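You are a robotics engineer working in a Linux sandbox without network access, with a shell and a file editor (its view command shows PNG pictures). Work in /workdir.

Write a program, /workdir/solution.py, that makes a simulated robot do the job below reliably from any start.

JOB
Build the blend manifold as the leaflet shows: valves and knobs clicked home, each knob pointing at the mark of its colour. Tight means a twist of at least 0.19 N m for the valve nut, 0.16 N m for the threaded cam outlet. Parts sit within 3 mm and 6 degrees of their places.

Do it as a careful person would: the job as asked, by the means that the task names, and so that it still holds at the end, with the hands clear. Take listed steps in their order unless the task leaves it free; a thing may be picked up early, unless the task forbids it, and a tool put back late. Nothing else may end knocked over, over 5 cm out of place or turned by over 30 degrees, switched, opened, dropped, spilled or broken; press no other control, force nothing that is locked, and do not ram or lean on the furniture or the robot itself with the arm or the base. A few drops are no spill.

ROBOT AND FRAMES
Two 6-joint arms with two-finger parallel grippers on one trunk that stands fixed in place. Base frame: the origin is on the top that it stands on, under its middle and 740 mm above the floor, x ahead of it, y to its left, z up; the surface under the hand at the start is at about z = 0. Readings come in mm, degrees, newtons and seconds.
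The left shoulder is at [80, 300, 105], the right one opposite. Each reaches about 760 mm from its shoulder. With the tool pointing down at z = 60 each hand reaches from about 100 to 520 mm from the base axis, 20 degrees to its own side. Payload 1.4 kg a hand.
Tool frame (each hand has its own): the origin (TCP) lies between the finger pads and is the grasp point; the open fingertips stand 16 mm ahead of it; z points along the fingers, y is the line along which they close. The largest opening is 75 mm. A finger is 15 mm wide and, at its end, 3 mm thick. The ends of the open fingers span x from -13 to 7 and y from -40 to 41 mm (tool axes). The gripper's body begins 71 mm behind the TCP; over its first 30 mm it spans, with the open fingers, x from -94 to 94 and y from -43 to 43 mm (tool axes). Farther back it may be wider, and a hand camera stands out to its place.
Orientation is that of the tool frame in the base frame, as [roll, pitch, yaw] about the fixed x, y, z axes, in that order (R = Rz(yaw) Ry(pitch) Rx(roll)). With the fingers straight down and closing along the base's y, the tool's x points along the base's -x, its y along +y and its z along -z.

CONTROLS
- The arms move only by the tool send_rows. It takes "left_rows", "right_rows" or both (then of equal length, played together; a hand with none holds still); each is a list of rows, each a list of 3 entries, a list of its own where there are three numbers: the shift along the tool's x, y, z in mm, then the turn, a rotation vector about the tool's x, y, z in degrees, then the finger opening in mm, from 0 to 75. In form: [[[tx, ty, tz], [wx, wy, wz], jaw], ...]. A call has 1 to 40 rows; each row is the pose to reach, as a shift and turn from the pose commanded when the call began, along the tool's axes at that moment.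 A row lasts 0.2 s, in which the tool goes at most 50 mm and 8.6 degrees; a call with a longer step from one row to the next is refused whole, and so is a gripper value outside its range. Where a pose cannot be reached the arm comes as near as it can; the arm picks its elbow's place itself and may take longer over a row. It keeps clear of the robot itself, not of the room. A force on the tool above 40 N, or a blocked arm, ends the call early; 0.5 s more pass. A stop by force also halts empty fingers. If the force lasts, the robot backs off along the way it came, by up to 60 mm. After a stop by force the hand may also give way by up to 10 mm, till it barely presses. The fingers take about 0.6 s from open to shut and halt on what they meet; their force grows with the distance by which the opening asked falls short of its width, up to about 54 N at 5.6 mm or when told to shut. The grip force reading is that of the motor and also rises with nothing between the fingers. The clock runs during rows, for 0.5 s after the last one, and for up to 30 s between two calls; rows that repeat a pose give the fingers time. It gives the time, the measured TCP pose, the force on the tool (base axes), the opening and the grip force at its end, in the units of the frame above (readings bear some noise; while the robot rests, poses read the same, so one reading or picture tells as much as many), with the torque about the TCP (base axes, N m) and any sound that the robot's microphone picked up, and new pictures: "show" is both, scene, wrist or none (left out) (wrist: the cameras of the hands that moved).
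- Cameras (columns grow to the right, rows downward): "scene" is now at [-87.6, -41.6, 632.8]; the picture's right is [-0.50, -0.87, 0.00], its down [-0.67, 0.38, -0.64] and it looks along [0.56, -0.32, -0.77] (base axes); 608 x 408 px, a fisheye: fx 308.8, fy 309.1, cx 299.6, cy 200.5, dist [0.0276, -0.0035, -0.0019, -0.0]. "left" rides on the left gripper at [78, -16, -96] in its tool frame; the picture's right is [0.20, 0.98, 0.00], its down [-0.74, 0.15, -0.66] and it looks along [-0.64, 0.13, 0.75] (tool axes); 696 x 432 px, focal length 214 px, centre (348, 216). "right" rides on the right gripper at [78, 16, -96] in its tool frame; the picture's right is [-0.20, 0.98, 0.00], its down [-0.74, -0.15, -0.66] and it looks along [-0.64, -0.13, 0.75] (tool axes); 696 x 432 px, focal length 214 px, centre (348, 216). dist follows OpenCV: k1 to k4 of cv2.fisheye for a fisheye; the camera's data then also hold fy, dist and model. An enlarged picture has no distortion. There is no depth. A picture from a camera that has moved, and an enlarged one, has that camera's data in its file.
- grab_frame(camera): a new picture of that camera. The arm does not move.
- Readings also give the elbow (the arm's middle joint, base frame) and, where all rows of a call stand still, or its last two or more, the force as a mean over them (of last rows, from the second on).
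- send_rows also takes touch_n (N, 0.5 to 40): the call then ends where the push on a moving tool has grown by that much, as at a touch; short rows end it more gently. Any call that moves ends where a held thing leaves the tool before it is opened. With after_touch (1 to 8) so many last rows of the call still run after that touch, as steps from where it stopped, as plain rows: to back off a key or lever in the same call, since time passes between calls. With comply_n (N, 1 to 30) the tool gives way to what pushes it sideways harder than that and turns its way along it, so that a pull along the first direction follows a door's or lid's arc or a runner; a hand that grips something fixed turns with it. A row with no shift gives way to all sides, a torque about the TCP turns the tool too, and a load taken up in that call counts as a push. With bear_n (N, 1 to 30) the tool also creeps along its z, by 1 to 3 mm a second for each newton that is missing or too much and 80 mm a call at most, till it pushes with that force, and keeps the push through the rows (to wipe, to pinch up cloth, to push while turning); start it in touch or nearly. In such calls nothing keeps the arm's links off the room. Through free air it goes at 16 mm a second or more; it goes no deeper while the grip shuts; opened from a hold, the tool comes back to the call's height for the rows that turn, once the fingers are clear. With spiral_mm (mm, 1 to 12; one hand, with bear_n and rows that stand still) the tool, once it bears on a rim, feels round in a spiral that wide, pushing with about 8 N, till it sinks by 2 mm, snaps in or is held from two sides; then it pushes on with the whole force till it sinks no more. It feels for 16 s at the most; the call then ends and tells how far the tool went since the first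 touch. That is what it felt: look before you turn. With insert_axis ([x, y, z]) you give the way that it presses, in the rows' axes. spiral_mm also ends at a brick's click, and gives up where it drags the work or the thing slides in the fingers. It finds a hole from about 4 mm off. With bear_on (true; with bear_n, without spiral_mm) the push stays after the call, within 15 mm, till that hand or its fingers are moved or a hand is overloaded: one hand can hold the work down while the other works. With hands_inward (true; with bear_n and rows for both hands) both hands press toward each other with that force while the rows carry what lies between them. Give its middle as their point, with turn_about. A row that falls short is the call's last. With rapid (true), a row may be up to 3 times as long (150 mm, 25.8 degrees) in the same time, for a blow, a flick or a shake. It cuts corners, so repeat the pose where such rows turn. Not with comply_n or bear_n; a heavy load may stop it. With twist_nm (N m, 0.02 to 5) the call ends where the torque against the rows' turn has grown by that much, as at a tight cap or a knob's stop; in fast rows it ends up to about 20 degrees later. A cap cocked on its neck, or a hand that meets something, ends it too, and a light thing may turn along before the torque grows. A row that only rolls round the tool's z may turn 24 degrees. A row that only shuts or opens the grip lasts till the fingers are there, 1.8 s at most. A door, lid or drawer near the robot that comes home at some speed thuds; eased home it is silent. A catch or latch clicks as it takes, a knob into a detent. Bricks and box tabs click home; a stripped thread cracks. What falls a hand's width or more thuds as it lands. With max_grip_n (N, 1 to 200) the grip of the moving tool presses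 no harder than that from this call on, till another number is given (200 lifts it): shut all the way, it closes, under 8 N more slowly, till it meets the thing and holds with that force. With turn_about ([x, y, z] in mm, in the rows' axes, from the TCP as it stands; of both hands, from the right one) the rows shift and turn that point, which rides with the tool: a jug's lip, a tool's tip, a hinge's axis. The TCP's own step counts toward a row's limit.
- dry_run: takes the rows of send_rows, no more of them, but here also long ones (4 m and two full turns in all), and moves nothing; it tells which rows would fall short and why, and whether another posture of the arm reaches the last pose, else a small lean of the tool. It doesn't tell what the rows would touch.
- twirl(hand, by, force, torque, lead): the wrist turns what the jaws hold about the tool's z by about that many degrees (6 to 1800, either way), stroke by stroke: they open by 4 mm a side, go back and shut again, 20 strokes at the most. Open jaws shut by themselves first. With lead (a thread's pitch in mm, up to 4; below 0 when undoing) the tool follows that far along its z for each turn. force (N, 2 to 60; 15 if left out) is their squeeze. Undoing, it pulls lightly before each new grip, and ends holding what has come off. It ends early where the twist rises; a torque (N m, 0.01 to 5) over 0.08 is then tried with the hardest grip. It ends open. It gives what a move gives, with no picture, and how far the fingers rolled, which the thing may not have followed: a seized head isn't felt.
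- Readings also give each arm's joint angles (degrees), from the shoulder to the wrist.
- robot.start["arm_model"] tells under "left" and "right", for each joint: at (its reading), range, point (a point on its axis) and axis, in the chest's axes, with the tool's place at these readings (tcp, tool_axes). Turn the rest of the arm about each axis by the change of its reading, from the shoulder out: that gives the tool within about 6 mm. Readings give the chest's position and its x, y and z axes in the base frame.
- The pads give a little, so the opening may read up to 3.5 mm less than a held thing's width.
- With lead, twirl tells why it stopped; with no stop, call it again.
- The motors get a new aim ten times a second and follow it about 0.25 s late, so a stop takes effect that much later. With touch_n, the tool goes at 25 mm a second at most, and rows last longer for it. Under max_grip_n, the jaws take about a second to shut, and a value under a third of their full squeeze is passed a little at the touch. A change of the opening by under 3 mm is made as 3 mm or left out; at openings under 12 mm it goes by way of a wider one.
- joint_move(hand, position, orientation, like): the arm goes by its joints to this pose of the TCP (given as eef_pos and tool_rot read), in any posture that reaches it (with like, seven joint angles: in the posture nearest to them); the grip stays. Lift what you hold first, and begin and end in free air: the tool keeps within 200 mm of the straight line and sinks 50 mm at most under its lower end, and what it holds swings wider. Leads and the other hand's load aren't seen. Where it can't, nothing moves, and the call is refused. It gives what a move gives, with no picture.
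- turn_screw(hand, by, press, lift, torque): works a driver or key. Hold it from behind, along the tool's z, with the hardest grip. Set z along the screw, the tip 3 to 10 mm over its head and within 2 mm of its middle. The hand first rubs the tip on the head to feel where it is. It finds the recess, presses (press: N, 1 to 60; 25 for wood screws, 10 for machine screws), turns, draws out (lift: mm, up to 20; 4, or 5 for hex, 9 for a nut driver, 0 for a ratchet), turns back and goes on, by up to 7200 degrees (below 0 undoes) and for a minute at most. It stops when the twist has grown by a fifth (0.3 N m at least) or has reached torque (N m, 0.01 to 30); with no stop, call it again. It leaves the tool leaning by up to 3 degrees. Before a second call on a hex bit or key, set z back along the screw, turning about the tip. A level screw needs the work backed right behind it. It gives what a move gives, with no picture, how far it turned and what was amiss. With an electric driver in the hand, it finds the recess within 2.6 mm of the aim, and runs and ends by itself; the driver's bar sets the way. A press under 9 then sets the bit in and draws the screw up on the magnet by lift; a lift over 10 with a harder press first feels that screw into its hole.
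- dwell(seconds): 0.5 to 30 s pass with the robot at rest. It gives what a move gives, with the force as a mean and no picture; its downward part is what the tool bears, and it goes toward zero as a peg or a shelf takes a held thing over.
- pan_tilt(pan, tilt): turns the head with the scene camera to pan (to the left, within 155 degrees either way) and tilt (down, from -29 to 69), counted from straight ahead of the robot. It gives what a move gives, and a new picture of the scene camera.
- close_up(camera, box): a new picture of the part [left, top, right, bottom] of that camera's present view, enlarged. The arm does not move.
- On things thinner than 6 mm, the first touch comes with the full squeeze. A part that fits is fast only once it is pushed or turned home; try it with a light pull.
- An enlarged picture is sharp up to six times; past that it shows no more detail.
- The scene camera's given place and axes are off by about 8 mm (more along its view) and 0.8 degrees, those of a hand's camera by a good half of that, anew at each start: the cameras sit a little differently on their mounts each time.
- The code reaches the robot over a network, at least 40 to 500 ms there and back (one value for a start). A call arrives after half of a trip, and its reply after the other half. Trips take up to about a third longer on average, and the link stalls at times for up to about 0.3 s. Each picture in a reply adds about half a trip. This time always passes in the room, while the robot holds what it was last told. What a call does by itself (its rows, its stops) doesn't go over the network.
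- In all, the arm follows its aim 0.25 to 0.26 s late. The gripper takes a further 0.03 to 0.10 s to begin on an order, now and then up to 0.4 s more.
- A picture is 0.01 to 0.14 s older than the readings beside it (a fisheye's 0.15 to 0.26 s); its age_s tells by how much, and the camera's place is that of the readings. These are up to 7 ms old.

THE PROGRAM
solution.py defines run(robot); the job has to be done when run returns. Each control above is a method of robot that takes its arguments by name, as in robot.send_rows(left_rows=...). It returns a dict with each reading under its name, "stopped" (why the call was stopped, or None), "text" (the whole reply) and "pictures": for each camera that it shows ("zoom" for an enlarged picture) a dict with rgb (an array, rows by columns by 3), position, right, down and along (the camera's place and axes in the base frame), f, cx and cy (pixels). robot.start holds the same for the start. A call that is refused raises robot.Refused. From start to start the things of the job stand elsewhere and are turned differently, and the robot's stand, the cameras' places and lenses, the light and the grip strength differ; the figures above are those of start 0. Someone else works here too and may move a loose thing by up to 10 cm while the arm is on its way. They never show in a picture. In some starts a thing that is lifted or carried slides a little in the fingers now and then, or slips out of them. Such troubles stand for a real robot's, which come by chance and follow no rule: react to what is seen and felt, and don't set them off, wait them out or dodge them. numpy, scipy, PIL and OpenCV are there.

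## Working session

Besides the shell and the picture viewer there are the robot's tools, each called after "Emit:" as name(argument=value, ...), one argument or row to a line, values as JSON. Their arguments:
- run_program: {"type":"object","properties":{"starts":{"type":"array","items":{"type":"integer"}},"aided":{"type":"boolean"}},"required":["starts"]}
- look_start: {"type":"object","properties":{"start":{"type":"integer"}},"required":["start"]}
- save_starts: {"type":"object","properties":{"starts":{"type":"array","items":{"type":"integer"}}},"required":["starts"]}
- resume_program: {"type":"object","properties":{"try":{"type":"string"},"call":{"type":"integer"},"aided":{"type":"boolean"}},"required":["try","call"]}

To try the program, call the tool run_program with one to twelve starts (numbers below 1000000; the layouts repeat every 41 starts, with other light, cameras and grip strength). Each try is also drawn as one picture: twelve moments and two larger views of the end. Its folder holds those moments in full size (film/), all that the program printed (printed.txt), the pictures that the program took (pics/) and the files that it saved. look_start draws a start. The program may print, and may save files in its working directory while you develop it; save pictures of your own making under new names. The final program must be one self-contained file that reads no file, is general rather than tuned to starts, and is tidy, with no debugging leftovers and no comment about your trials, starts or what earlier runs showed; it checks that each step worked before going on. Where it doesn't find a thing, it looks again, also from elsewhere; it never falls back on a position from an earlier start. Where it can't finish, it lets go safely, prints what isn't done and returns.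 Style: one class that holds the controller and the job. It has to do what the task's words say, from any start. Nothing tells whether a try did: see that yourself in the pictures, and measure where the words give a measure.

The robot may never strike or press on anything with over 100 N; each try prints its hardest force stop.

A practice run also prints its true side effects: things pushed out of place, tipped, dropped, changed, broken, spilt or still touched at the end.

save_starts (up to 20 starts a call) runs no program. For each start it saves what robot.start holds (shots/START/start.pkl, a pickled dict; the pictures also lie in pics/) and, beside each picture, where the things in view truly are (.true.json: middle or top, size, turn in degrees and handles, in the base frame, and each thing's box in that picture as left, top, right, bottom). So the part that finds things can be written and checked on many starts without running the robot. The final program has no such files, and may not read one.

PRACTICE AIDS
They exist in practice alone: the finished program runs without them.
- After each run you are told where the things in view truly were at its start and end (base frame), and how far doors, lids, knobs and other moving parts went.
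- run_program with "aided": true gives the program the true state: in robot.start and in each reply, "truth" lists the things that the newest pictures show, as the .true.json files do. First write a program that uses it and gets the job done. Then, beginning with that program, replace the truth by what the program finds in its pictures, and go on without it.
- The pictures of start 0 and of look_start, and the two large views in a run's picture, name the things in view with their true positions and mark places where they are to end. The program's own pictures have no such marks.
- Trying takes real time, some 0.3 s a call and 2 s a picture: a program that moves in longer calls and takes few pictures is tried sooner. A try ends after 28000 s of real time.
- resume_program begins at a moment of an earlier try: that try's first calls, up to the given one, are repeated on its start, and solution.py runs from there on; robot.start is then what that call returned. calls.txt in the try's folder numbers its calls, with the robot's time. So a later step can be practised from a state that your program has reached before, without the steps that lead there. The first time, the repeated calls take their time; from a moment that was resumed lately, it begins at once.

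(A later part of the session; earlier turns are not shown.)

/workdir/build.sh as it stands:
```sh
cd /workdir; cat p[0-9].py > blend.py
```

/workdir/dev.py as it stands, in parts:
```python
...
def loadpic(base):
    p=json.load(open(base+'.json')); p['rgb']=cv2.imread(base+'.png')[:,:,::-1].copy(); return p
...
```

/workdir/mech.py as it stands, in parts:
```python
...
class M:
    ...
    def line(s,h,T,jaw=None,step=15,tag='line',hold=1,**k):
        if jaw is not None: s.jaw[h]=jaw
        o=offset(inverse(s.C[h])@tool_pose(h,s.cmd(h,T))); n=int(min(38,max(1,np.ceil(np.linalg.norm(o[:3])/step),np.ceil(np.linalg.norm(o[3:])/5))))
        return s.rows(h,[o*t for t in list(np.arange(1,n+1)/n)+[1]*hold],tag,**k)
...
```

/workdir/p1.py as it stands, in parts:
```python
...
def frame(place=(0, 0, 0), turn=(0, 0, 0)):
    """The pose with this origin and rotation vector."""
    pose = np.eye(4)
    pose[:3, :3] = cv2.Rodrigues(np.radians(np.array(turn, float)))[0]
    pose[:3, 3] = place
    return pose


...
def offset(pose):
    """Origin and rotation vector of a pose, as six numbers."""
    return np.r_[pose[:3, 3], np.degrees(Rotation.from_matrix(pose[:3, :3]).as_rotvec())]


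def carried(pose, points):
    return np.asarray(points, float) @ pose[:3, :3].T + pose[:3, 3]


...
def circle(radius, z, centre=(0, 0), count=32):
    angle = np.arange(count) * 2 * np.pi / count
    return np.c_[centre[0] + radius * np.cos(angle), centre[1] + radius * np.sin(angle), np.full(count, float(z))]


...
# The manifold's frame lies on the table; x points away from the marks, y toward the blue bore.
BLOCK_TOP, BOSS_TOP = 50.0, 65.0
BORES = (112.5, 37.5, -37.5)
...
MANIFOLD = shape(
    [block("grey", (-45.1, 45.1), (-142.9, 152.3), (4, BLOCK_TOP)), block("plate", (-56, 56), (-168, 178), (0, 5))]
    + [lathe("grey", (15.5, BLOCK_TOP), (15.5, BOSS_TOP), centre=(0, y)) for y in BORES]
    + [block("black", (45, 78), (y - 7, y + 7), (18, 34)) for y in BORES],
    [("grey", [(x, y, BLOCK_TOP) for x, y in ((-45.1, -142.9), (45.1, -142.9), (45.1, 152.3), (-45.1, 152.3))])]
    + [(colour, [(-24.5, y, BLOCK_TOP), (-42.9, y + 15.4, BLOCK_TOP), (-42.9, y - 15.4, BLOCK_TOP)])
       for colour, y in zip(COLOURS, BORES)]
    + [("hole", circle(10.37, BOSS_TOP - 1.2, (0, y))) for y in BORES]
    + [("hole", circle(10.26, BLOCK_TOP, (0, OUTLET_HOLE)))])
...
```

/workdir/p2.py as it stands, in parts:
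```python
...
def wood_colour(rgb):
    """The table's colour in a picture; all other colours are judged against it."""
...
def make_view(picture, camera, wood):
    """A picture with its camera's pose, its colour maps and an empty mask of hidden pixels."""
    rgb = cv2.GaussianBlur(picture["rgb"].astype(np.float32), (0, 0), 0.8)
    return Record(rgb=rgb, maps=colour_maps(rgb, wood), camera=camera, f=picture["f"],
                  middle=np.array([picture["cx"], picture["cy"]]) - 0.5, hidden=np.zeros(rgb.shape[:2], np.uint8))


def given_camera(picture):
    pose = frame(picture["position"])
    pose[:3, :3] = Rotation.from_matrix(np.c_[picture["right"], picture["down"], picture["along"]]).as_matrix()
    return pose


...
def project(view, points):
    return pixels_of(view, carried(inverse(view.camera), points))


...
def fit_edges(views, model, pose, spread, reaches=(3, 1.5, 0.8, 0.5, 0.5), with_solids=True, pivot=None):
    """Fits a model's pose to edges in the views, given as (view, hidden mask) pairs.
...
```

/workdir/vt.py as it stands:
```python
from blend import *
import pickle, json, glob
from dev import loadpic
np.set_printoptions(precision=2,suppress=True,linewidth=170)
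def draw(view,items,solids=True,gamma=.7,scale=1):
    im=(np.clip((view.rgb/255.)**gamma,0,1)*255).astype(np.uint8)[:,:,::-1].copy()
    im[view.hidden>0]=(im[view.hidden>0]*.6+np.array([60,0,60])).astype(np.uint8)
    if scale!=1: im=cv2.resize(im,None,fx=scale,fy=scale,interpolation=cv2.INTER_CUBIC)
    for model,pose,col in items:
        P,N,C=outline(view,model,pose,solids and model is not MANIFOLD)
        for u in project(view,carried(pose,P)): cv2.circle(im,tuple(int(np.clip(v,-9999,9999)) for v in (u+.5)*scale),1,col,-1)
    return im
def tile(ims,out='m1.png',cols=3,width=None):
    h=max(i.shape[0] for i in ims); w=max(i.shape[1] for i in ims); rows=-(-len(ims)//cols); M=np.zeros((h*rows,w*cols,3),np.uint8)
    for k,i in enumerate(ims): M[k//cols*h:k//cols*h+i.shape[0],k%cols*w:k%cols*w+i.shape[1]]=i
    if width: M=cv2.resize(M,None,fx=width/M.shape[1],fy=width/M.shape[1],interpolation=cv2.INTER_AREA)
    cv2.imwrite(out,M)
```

```bash
cd /workdir && grep -v "^fine\|^line\|^back\|^grip" $(ls -d runs/* | tail -1)/log.txt
```

```text
stroke     490.3 [ 298.1 -314.6   80.8] z [-0.1 -0.4] yaw -74.8 F [5.4, 2.1, 1.4] T [-0.26, 0.61, 0.07] w 22.8 53.9  
stroke     507.6 [ 298.  -314.2   80.9] z [-0.3 -0.4] yaw -74.4 F [3.9, 2.3, -0.2] T [-0.31, 0.33, 0.07] w 22.8 54.0  
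stroke     523.4 [ 297.7 -314.2   80. ] z [-0.1 -0.2] yaw -75.1 F [4.4, 2.5, 1.3] T [-0.16, 0.59, 0.08] w 22.8 53.6  
stroke     539.0 [ 298.4 -314.1   79.2] z [-0.3 -0.3] yaw -74.1 F [3.1, 1.8, 0.5] T [-0.1, -0.08, 0.08] w 22.8 54.2  
stroke     554.4 [ 298.3 -314.1   78.5] z [ 0.1 -0.5] yaw -75.1 F [5.2, -0.7, 2.2] T [-0.07, 0.56, 0.08] w 22.6 54.3  
stroke     571.8 [ 298.1 -314.5   77.4] z [ 0.  -0.3] yaw -74.6 F [6.9, 0.4, -0.3] T [-0.28, 0.74, 0.07] w 22.6 54.7  
stroke     587.6 [ 298.2 -314.2   76.8] z [-0.2 -0.1] yaw -74.6 F [2.8, 0.0, -0.1] T [-0.05, -0.03, 0.02] w 22.8 54.1  
stroke     598.6 [ 299.8 -315.2   77.5] z [ 0.3 -0.4] yaw 56.0 F [2.6, 0.1, 2.0] T [0.01, 0.01, -0.14] w 22.6 54.1 stopped in row 4 (right hand): 
turn       600.2 [ 299.5 -316.    77.4] z [ 0.3 -0.3] yaw 55.4 F [-2.3, 0.6, -0.7] T [0.03, 0.07, 0.12] w 22.6 54.1  
turn       601.8 [ 299.5 -316.2   77.1] z [ 0.1 -0.3] yaw 53.8 F [-1.7, 0.9, 0.0] T [-0.11, -0.1, 0.16] w 22.6 53.9  
turn       603.4 [ 299.8 -316.    77.5] z [ 0.1 -0.3] yaw 51.8 F [-3.5, 0.1, -0.5] T [-0.05, -0.05, 0.22] w 22.6 54.3  
turn       605.1 [ 299.7 -315.9   77.5] z [ 0.1 -0.4] yaw 50.1 F [3.0, 0.0, 2.5] T [0.0, 0.14, 0.2] w 22.6 54.1  
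turn       606.7 [ 299.6 -316.    77.5] z [-0.  -0.3] yaw 48.1 F [-1.4, 0.5, 0.7] T [-0.07, 0.02, 0.24] w 22.6 54.0  
turn       608.3 [ 299.6 -316.2   77.5] z [-0.  -0.4] yaw 46.3 F [0.5, 0.2, 1.1] T [0.04, 0.08, 0.18] w 22.6 54.0  
turn       610.0 [ 299.5 -316.2   77.5] z [-0.1 -0.3] yaw 44.3 F [-2.7, 0.6, -0.7] T [-0.12, -0.08, 0.27] w 22.6 54.0  
turn       611.6 [ 299.4 -316.3   77.4] z [-0.1 -0.3] yaw 42.1 F [-1.8, 1.3, 0.1] T [-0.08, -0.01, 0.22] w 22.6 54.3  
turn       613.2 [ 299.3 -316.2   77.4] z [-0.1 -0.2] yaw 40.1 F [-2.0, 1.7, 0.1] T [-0.1, -0.03, 0.24] w 22.6 54.1  
turn       614.8 [ 299.5 -316.1   77.4] z [-0.2 -0.3] yaw 38.4 F [-2.8, 0.3, -0.7] T [-0.11, -0.1, 0.28] w 22.6 53.9  
turn       616.4 [ 299.5 -316.2   77.1] z [-0.5 -0.4] yaw 37.3 F [-3.9, 0.9, 0.1] T [-0.28, -0.17, 0.5] w 22.6 54.4  
turn       618.0 [ 299.5 -316.3   77.1] z [-0.5 -0.5] yaw 36.2 F [-2.6, 0.4, 1.3] T [0.0, 0.01, 0.62] w 22.6 53.5  
turn       619.7 [ 299.1 -316.1   76.9] z [-0.4 -0.2] yaw 34.3 F [-2.3, -0.7, -0.6] T [0.07, -0.01, 0.55] w 22.6 54.3  
turn       621.3 [ 298.7 -316.4   76.9] z [-0.4 -0.3] yaw 32.1 F [-2.4, 1.0, 0.7] T [0.12, 0.04, 0.53] w 22.8 54.1  
turn       622.9 [ 298.6 -316.5   77. ] z [-0.4 -0.6] yaw 29.5 F [-2.9, -0.7, -0.5] T [0.08, 0.07, 0.51] w 22.8 54.0  
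turn       624.5 [ 298.3 -316.6   76.9] z [-0.6 -0.1] yaw 27.1 F [-1.4, 1.4, -0.8] T [-0.15, -0.09, 0.39] w 22.8 54.0  
turn       626.2 [ 298.  -316.3   76.9] z [-0.5 -0.3] yaw 25.1 F [-0.1, 0.4, 0.5] T [0.13, 0.05, 0.34] w 22.8 53.7  
turn       627.8 [ 298.2 -316.5   77.3] z [-0.6 -0.2] yaw 22.3 F [-0.4, -0.7, 0.6] T [-0.06, -0.04, 0.27] w 22.8 53.7  
turn       629.4 [ 298.2 -316.5   77.2] z [-0.5 -0.4] yaw 20.9 F [-2.8, -0.3, -0.1] T [-0.06, 0.01, 0.37] w 22.6 54.0  
turn       631.1 [ 297.8 -316.3   77. ] z [-1.  -0.3] yaw 18.9 F [0.9, 1.3, 0.3] T [-0.38, -0.15, 0.42] w 22.6 54.4  
turn       632.7 [ 297.5 -316.5   77. ] z [-1.  -0.1] yaw 17.4 F [-1.7, 2.7, 0.0] T [-0.33, -0.25, 0.49] w 22.6 54.2  
turn       634.3 [ 298.  -316.6   77.2] z [-0.9  0.1] yaw 15.6 F [-1.1, 3.1, -0.4] T [-0.52, -0.24, 0.57] w 22.6 54.2  
turn       635.9 [ 297.7 -316.4   77.3] z [-0.8 -0.2] yaw 14.2 F [1.0, 0.3, 0.7] T [0.03, -0.06, 0.54] w 22.8 53.6  
turn       637.6 [ 297.7 -316.5   76.9] z [-1.  -0.1] yaw 12.1 F [-3.8, 1.4, 0.4] T [-0.03, -0.12, 0.56] w 22.6 53.9  
```

```bash
cd /workdir
sed -i 's/^BLOCK_TOP, BOSS_TOP = 50.0, 65.0/BLOCK_TOP, BOSS_TOP = 46.0, 61.5/; s/circle(10.37, BOSS_TOP - 1.2/circle(10.37, BOSS_TOP - 1.7/' p1.py; sh build.sh
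cat > t12.py <<'E'
from vt import *
def wire(v,im,solids,pose,col=(0,255,0),sc=1):
    for s in solids:
        P=s.points; U=(project(v,carried(pose,P))+.5)*sc
        if len(P)==8:
            for i in range(8):
                for j in range(i):
                    if (abs(P[i]-P[j])>1e-6).sum()==1: cv2.line(im,tuple((U[i]*16).astype(int)),tuple((U[j]*16).astype(int)),col,1,cv2.LINE_AA,4)
        else:
            for u in U: cv2.circle(im,tuple(u.astype(int)),1,col,-1)
if __name__=='__main__':
    ims=[]
    p=loadpic('runs/001_start0/pics/006_zoom'); w=wood_colour(loadpic('runs/001_start0/pics/000_scene')['rgb'])
    v=make_view(p,given_camera(p),w)
    f=fit_edges([(v,v.hidden)],MANIFOLD,frame((300,-204.5,0)),(10,10,10,1,1,2),(10,10,8,6,4,3,1.5,.8,.5,.5),False); print(f.support,offset(f.pose))
    im=draw(v,[],scale=2); wire(v,im,MANIFOLD.solids,f.pose,sc=2); ims.append(im[200:1080])
    L=pickle.load(open('runs/015_start0/log.pkl','rb')); e=L[5]; print([x['f'] for x in L])
    v=make_view(e,e['C'],e['wood'])
    f=fit_edges([(v,v.hidden)],MANIFOLD,frame((300,-204.5,2)),(3,3,3,1,1,2),(4,3,1.5,.8,.5,.5),False); print(f.support,offset(f.pose))
    im=draw(v,[],scale=2); wire(v,im,MANIFOLD.solids,f.pose,sc=2); ims.append(im)
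    tile(ims,cols=2,width=2000)
E
python t12.py
```

```text
0.9082774049217002 [ 296.47 -207.38   -4.39   -0.55    0.39    0.39]
[990.9, 990.9, 990.9, 990.9, 571.7, 990.9, 990.9]
0.6483516483516484 [ 299.84 -204.12    1.12    0.22   -0.16   -0.34]
```

View /workdir/m1.png

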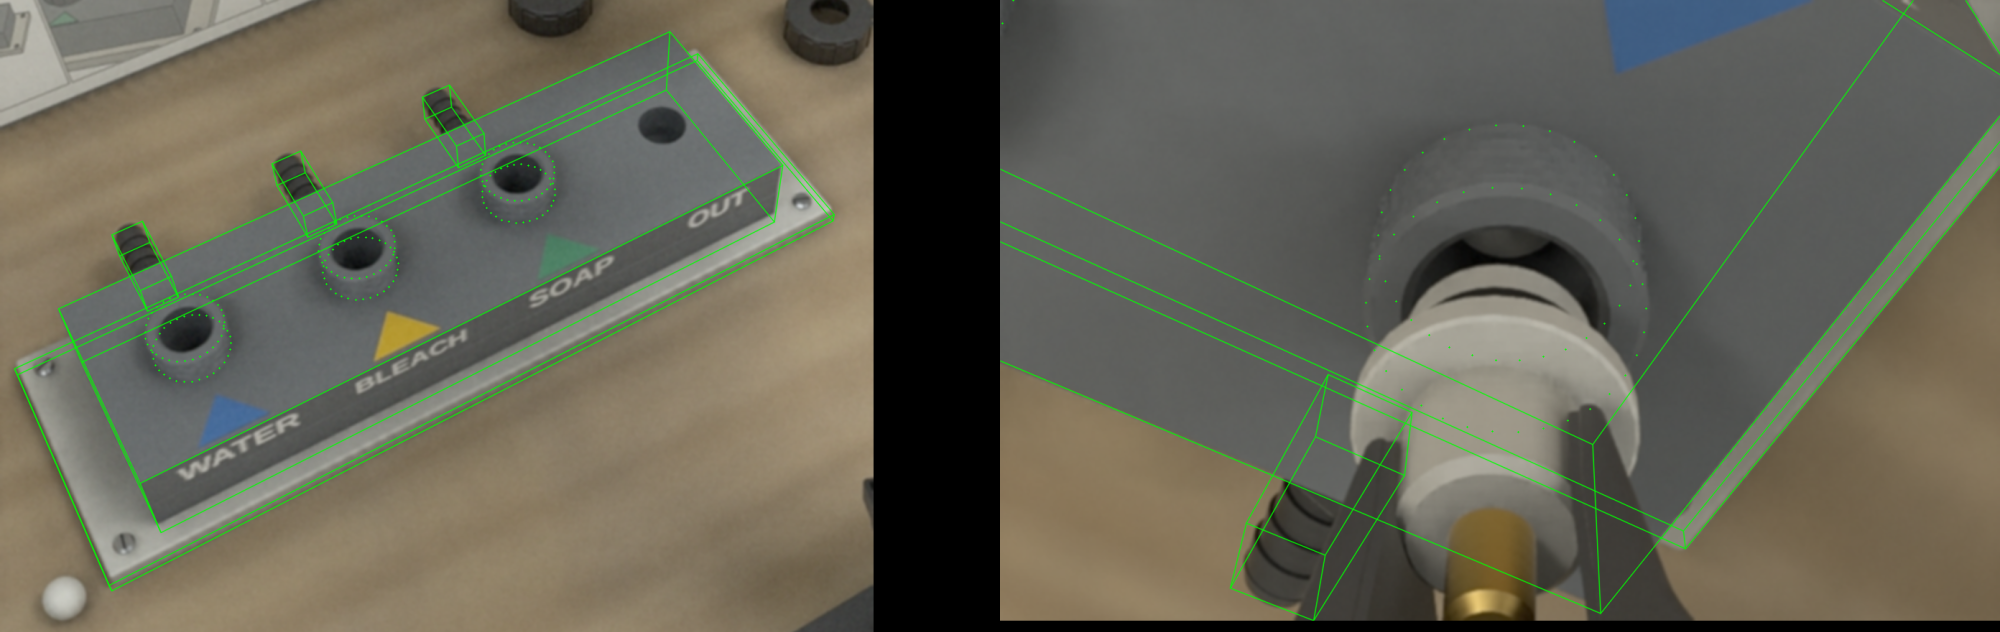

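```bash
cd /workdir && ls && cat build.sh && cat p1.py
```

```text
D.npy
__pycache__
blend.py
build.sh
cal.pkl
cal2.pkl
dev.py
m1.png
m2.png
mech.py
mont.py
p1.py
p2.py
parts.pkl
pics
runs
shots
solution.py
start0
t1.py
t10.py
t11.py
t12.py
t2.py
t3.py
t4.py
t5.py
t6.py
t7.py
t8.py
t9.py
vt.py
cd /workdir; cat p[0-9].py > blend.py
"""Builds the blend manifold: check balls, valves, nuts, knobs and the outlet.

Lengths are in mm, angles in degrees, poses are 4 x 4 matrices in the base frame.
"""
import heapq
from types import SimpleNamespace as Record

import cv2
import numpy as np
from scipy.optimize import least_squares
from scipy.spatial.transform import Rotation

# ---------------------------------------------------------------- geometry

UP = np.array([0.0, 0.0, 1.0])


def frame(place=(0, 0, 0), turn=(0, 0, 0)):
    """The pose with this origin and rotation vector."""
    pose = np.eye(4)
    pose[:3, :3] = cv2.Rodrigues(np.radians(np.array(turn, float)))[0]
    pose[:3, 3] = place
    return pose


def spun(angle):
    return frame(turn=(0, 0, angle))


def inverse(pose):
    result = np.eye(4)
    result[:3, :3] = pose[:3, :3].T
    result[:3, 3] = -pose[:3, 3] @ pose[:3, :3]
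    return result


def offset(pose):
    """Origin and rotation vector of a pose, as six numbers."""
    return np.r_[pose[:3, 3], np.degrees(Rotation.from_matrix(pose[:3, :3]).as_rotvec())]


def carried(pose, points):
    return np.asarray(points, float) @ pose[:3, :3].T + pose[:3, 3]


def shifted(pose, shift):
    result = pose.copy()
    result[..., :3, 3] += shift
    return result


def nudged(pose, step):
    """The pose after a shift and a turn about its own origin, both along the base axes."""
    result = frame(turn=step[3:]) @ pose
    result[:3, 3] = pose[:3, 3] + step[:3]
    return result


def lying(place, heading, tilt=90):
    """Pose of a part whose axis leans by tilt toward heading."""
    return frame(place, (0, 0, heading)) @ frame(turn=(0, tilt, 0))


def tilt_of(pose):
    return np.degrees(np.arccos(np.clip(pose[2, 2], -1, 1)))


def heading_of(vector):
    return np.degrees(np.arctan2(vector[1], vector[0]))


def wrapped(angle):
    return (angle + 180) % 360 - 180


def distance(a, b):
    return float(np.linalg.norm(np.asarray(a) - b))


# ---------------------------------------------------------------- the arms

HANDS = ("left", "right")
SIDE = {"left": -1, "right": 1}
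SHOULDER = {"left": np.array([60.0, 300.0, 105.0]), "right": np.array([60.0, -300.0, 105.0])}
JOINT_RANGE = np.array([[-148, 173], [-88, 118], [2, 175], [-88, 88], [2, 178], [-118, 118]], float)
LINKS = np.array([[0, 0, 0], [20, 0, 0], [0, 0, 264], [-60, 0, 245], [0, 0, 73.9], [0, 0, 0], [44.1, 0, 166.3]])
LINK_MASS = (1.3, 1.0, 0.45, 0.4, 0.55)
SAG = np.array([0, 0.08, 0.1, 0.4, -0.3, 0])


def link_frames(hand, joints):
    """Poses of the six links and of the tool at these joint angles."""
    side = SIDE[hand]
    turns = ((0, 0, side * joints[0]), (0, joints[1], 0), (0, joints[2], 0), (0, joints[3], 0),
             (side * (joints[4] - 90), 0, 0), (0, 0, side * joints[5]), (0, 0, 0))
    pose, frames = frame(SHOULDER[hand]), []
    for link, turn in zip(LINKS, turns):
        pose = pose @ frame(link, turn)
        frames.append(pose)
    return frames


def tool_pose(hand, joints):
    return link_frames(hand, joints)[-1]


def joints_for(hand, poses):
    """Joint angles for one tool pose or a stack of them; NaN where the arm is too short."""
    side, axes = SIDE[hand], poses[..., :3, :3]
    wrist = poses[..., :3, 3] - axes @ LINKS[6] - SHOULDER[hand]
    swing = np.arctan2(wrist[..., 1], wrist[..., 0])
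    cos, sin = np.cos(swing)[..., None], np.sin(swing)[..., None]
    ahead = cos * axes[..., 0, :] + sin * axes[..., 1, :]
    across = cos * axes[..., 1, :] - sin * axes[..., 0, :]
    pitch = np.arctan2(ahead[..., 2], axes[..., 2, 2]) % (2 * np.pi)
    x = np.hypot(wrist[..., 0], wrist[..., 1]) - LINKS[1, 0] - LINKS[4, 2] * np.sin(pitch)
    z = wrist[..., 2] - LINKS[4, 2] * np.cos(pitch)
    upper, fore = LINKS[2, 2], np.linalg.norm(LINKS[3])
    with np.errstate(invalid="ignore"):
        bend = np.arccos((x * x + z * z - upper ** 2 - fore ** 2) / (2 * upper * fore))
    shoulder = np.arctan2(x, z) - np.arctan2(fore * np.sin(bend), upper + fore * np.cos(bend))
    elbow = bend + np.arctan2(-LINKS[3, 0], LINKS[3, 2])
    return np.degrees(np.stack([side * swing, shoulder, elbow, pitch - shoulder - elbow,
                                np.pi / 2 - side * np.arcsin(np.clip(across[..., 2], -1, 1)),
                                side * np.arctan2(across[..., 0], across[..., 1])], -1))


def joint_room(joints):
    """Degrees left to the nearest joint stop; a nearly straight elbow counts as one."""
    room = np.minimum(joints - JOINT_RANGE[:, 0], JOINT_RANGE[:, 1] - joints).min(-1)
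    return np.nan_to_num(np.minimum(room, (joints[..., 2] - 22) / 2), nan=-99)


def weight_torque(hand, joints):
    """Torque of the arm's own weight about each joint, in N m."""
    frames = link_frames(hand, joints)
    origins = np.array([pose[:3, 3] for pose in frames])
    centres = np.array([(origins[1] + origins[2]) / 2, (origins[2] + origins[3]) / 2, (origins[3] + origins[4]) / 2,
                        origins[4] + 20 * frames[5][:3, 2], origins[5] + 75 * frames[5][:3, 2]])
    torque = np.zeros(6)
    for joint in range(1, 5):
        axis = frames[joint][:3, 1] if joint < 4 else SIDE[hand] * frames[joint][:3, 0]
        lever = np.array(LINK_MASS[joint - 1:]) @ (centres[joint - 1:] - origins[joint])
        torque[joint] = 9.81e-3 * (lever[0] * axis[1] - lever[1] * axis[0])
    return torque


# ---------------------------------------------------------------- shapes

def circle(radius, z, centre=(0, 0), count=32):
    angle = np.arange(count) * 2 * np.pi / count
    return np.c_[centre[0] + radius * np.cos(angle), centre[1] + radius * np.sin(angle), np.full(count, float(z))]


def piece(colour, points, is_round=False):
    """A convex solid: the hull of its points, bounded by a box or by a cylinder along z."""
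    points = np.array(points, float)
    low, high = points.min(0), points.max(0)
    return Record(colour=colour, points=points, is_round=is_round, centre=(low + high) / 2, half=(high - low) / 2)


def lathe(colour, *profile, centre=(0, 0)):
    """A convex solid of revolution from (radius, z) pairs."""
    return piece(colour, np.vstack([circle(radius, z, centre) for radius, z in profile]), True)


def block(colour, xs, ys, zs):
    return piece(colour, [(x, y, z) for x in xs for y in ys for z in zs])


def prism(colour, outline, zs):
    return piece(colour, [(x, y, z) for x, y in outline for z in zs])


def shape(solids, prints=(), **sizes):
    """Solids, and prints: flat patches (colour, corners) that face along the shape's z."""
    return Record(solids=list(solids), prints=[Record(colour=c, points=np.array(p, float)) for c, p in prints],
                  points=np.vstack([solid.points for solid in solids]), **sizes)


def knob_shape(colour):
    return shape([lathe(colour, (15.3, -9.5), (15.3, 8.5), (14.3, 9.5)),
                  prism(colour, [(25, 0), (11, 7), (11, -7)], (-9.5, 9.5))],
                 [("white", [(0, -1.2, 9.7), (20, -1.2, 9.7), (20, 1.2, 9.7), (0, 1.2, 9.7)])])


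COLOURS = ("blue", "yellow", "green")
BALL_ANGLES = np.radians(np.arange(-84, 85, 12))
PARTS = {
    "ball": shape([lathe("white", *zip(8 * np.cos(BALL_ANGLES), 8 * np.sin(BALL_ANGLES)))]),
    "valve": shape([lathe("white", (8.7, -22.5), (9.9, -21.3), (9.9, -9.5)),
                    lathe("white", (14, -9.5), (14, -5.5)),
                    lathe("white", (8.7, -5.5), (8.7, 9.5), (7.7, 10.5)),
                    lathe("brass", (4, 10.5), (4, 21.5), (3, 22.5))]),
    "nut": shape([lathe("black", (20.4, -9), (20.4, 8.3), (19.8, 9))], [("any", circle(9.2, 9))]),
    "outlet": shape([lathe("black", (8.8, -25), (10, -23.5), (10, -13)),
                     piece("black", np.vstack([circle(17, z, count=6) for z in (-13, -1)]), True),
                     lathe("black", (11.8, -1), (11.8, 7)),
                     lathe("black", (9.5, 7), (9.5, 17)),
                     lathe("black", (11.8, 17), (11.8, 23.5), (10.5, 25))]),
    **{colour: knob_shape(colour) for colour in COLOURS},
}

# The manifold's frame lies on the table; x points away from the marks, y toward the blue bore.
BLOCK_TOP, BOSS_TOP = 46.0, 61.5
BORES = (112.5, 37.5, -37.5)
OUTLET_HOLE = -110.2
MANIFOLD = shape(
    [block("grey", (-45.1, 45.1), (-142.9, 152.3), (4, BLOCK_TOP)), block("plate", (-56, 56), (-168, 178), (0, 5))]
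    + [lathe("grey", (15.5, BLOCK_TOP), (15.5, BOSS_TOP), centre=(0, y)) for y in BORES]
    + [block("black", (45, 78), (y - 7, y + 7), (18, 34)) for y in BORES],
    [("grey", [(x, y, BLOCK_TOP) for x, y in ((-45.1, -142.9), (45.1, -142.9), (45.1, 152.3), (-45.1, 152.3))])]
    + [(colour, [(-24.5, y, BLOCK_TOP), (-42.9, y + 15.4, BLOCK_TOP), (-42.9, y - 15.4, BLOCK_TOP)])
       for colour, y in zip(COLOURS, BORES)]
    + [("hole", circle(10.37, BOSS_TOP - 1.7, (0, y))) for y in BORES]
    + [("hole", circle(10.26, BLOCK_TOP, (0, OUTLET_HOLE)))])
BOARD = shape([block("board", (-52, 52), (-78, 78), (0, 9))]
              + [lathe("board", (radius, 9), (radius, top), centre=(x, y))
                 for x, radius, top in ((26, 15, 17), (-24, 10, 14)) for y in (-52, 0, 52)])
```

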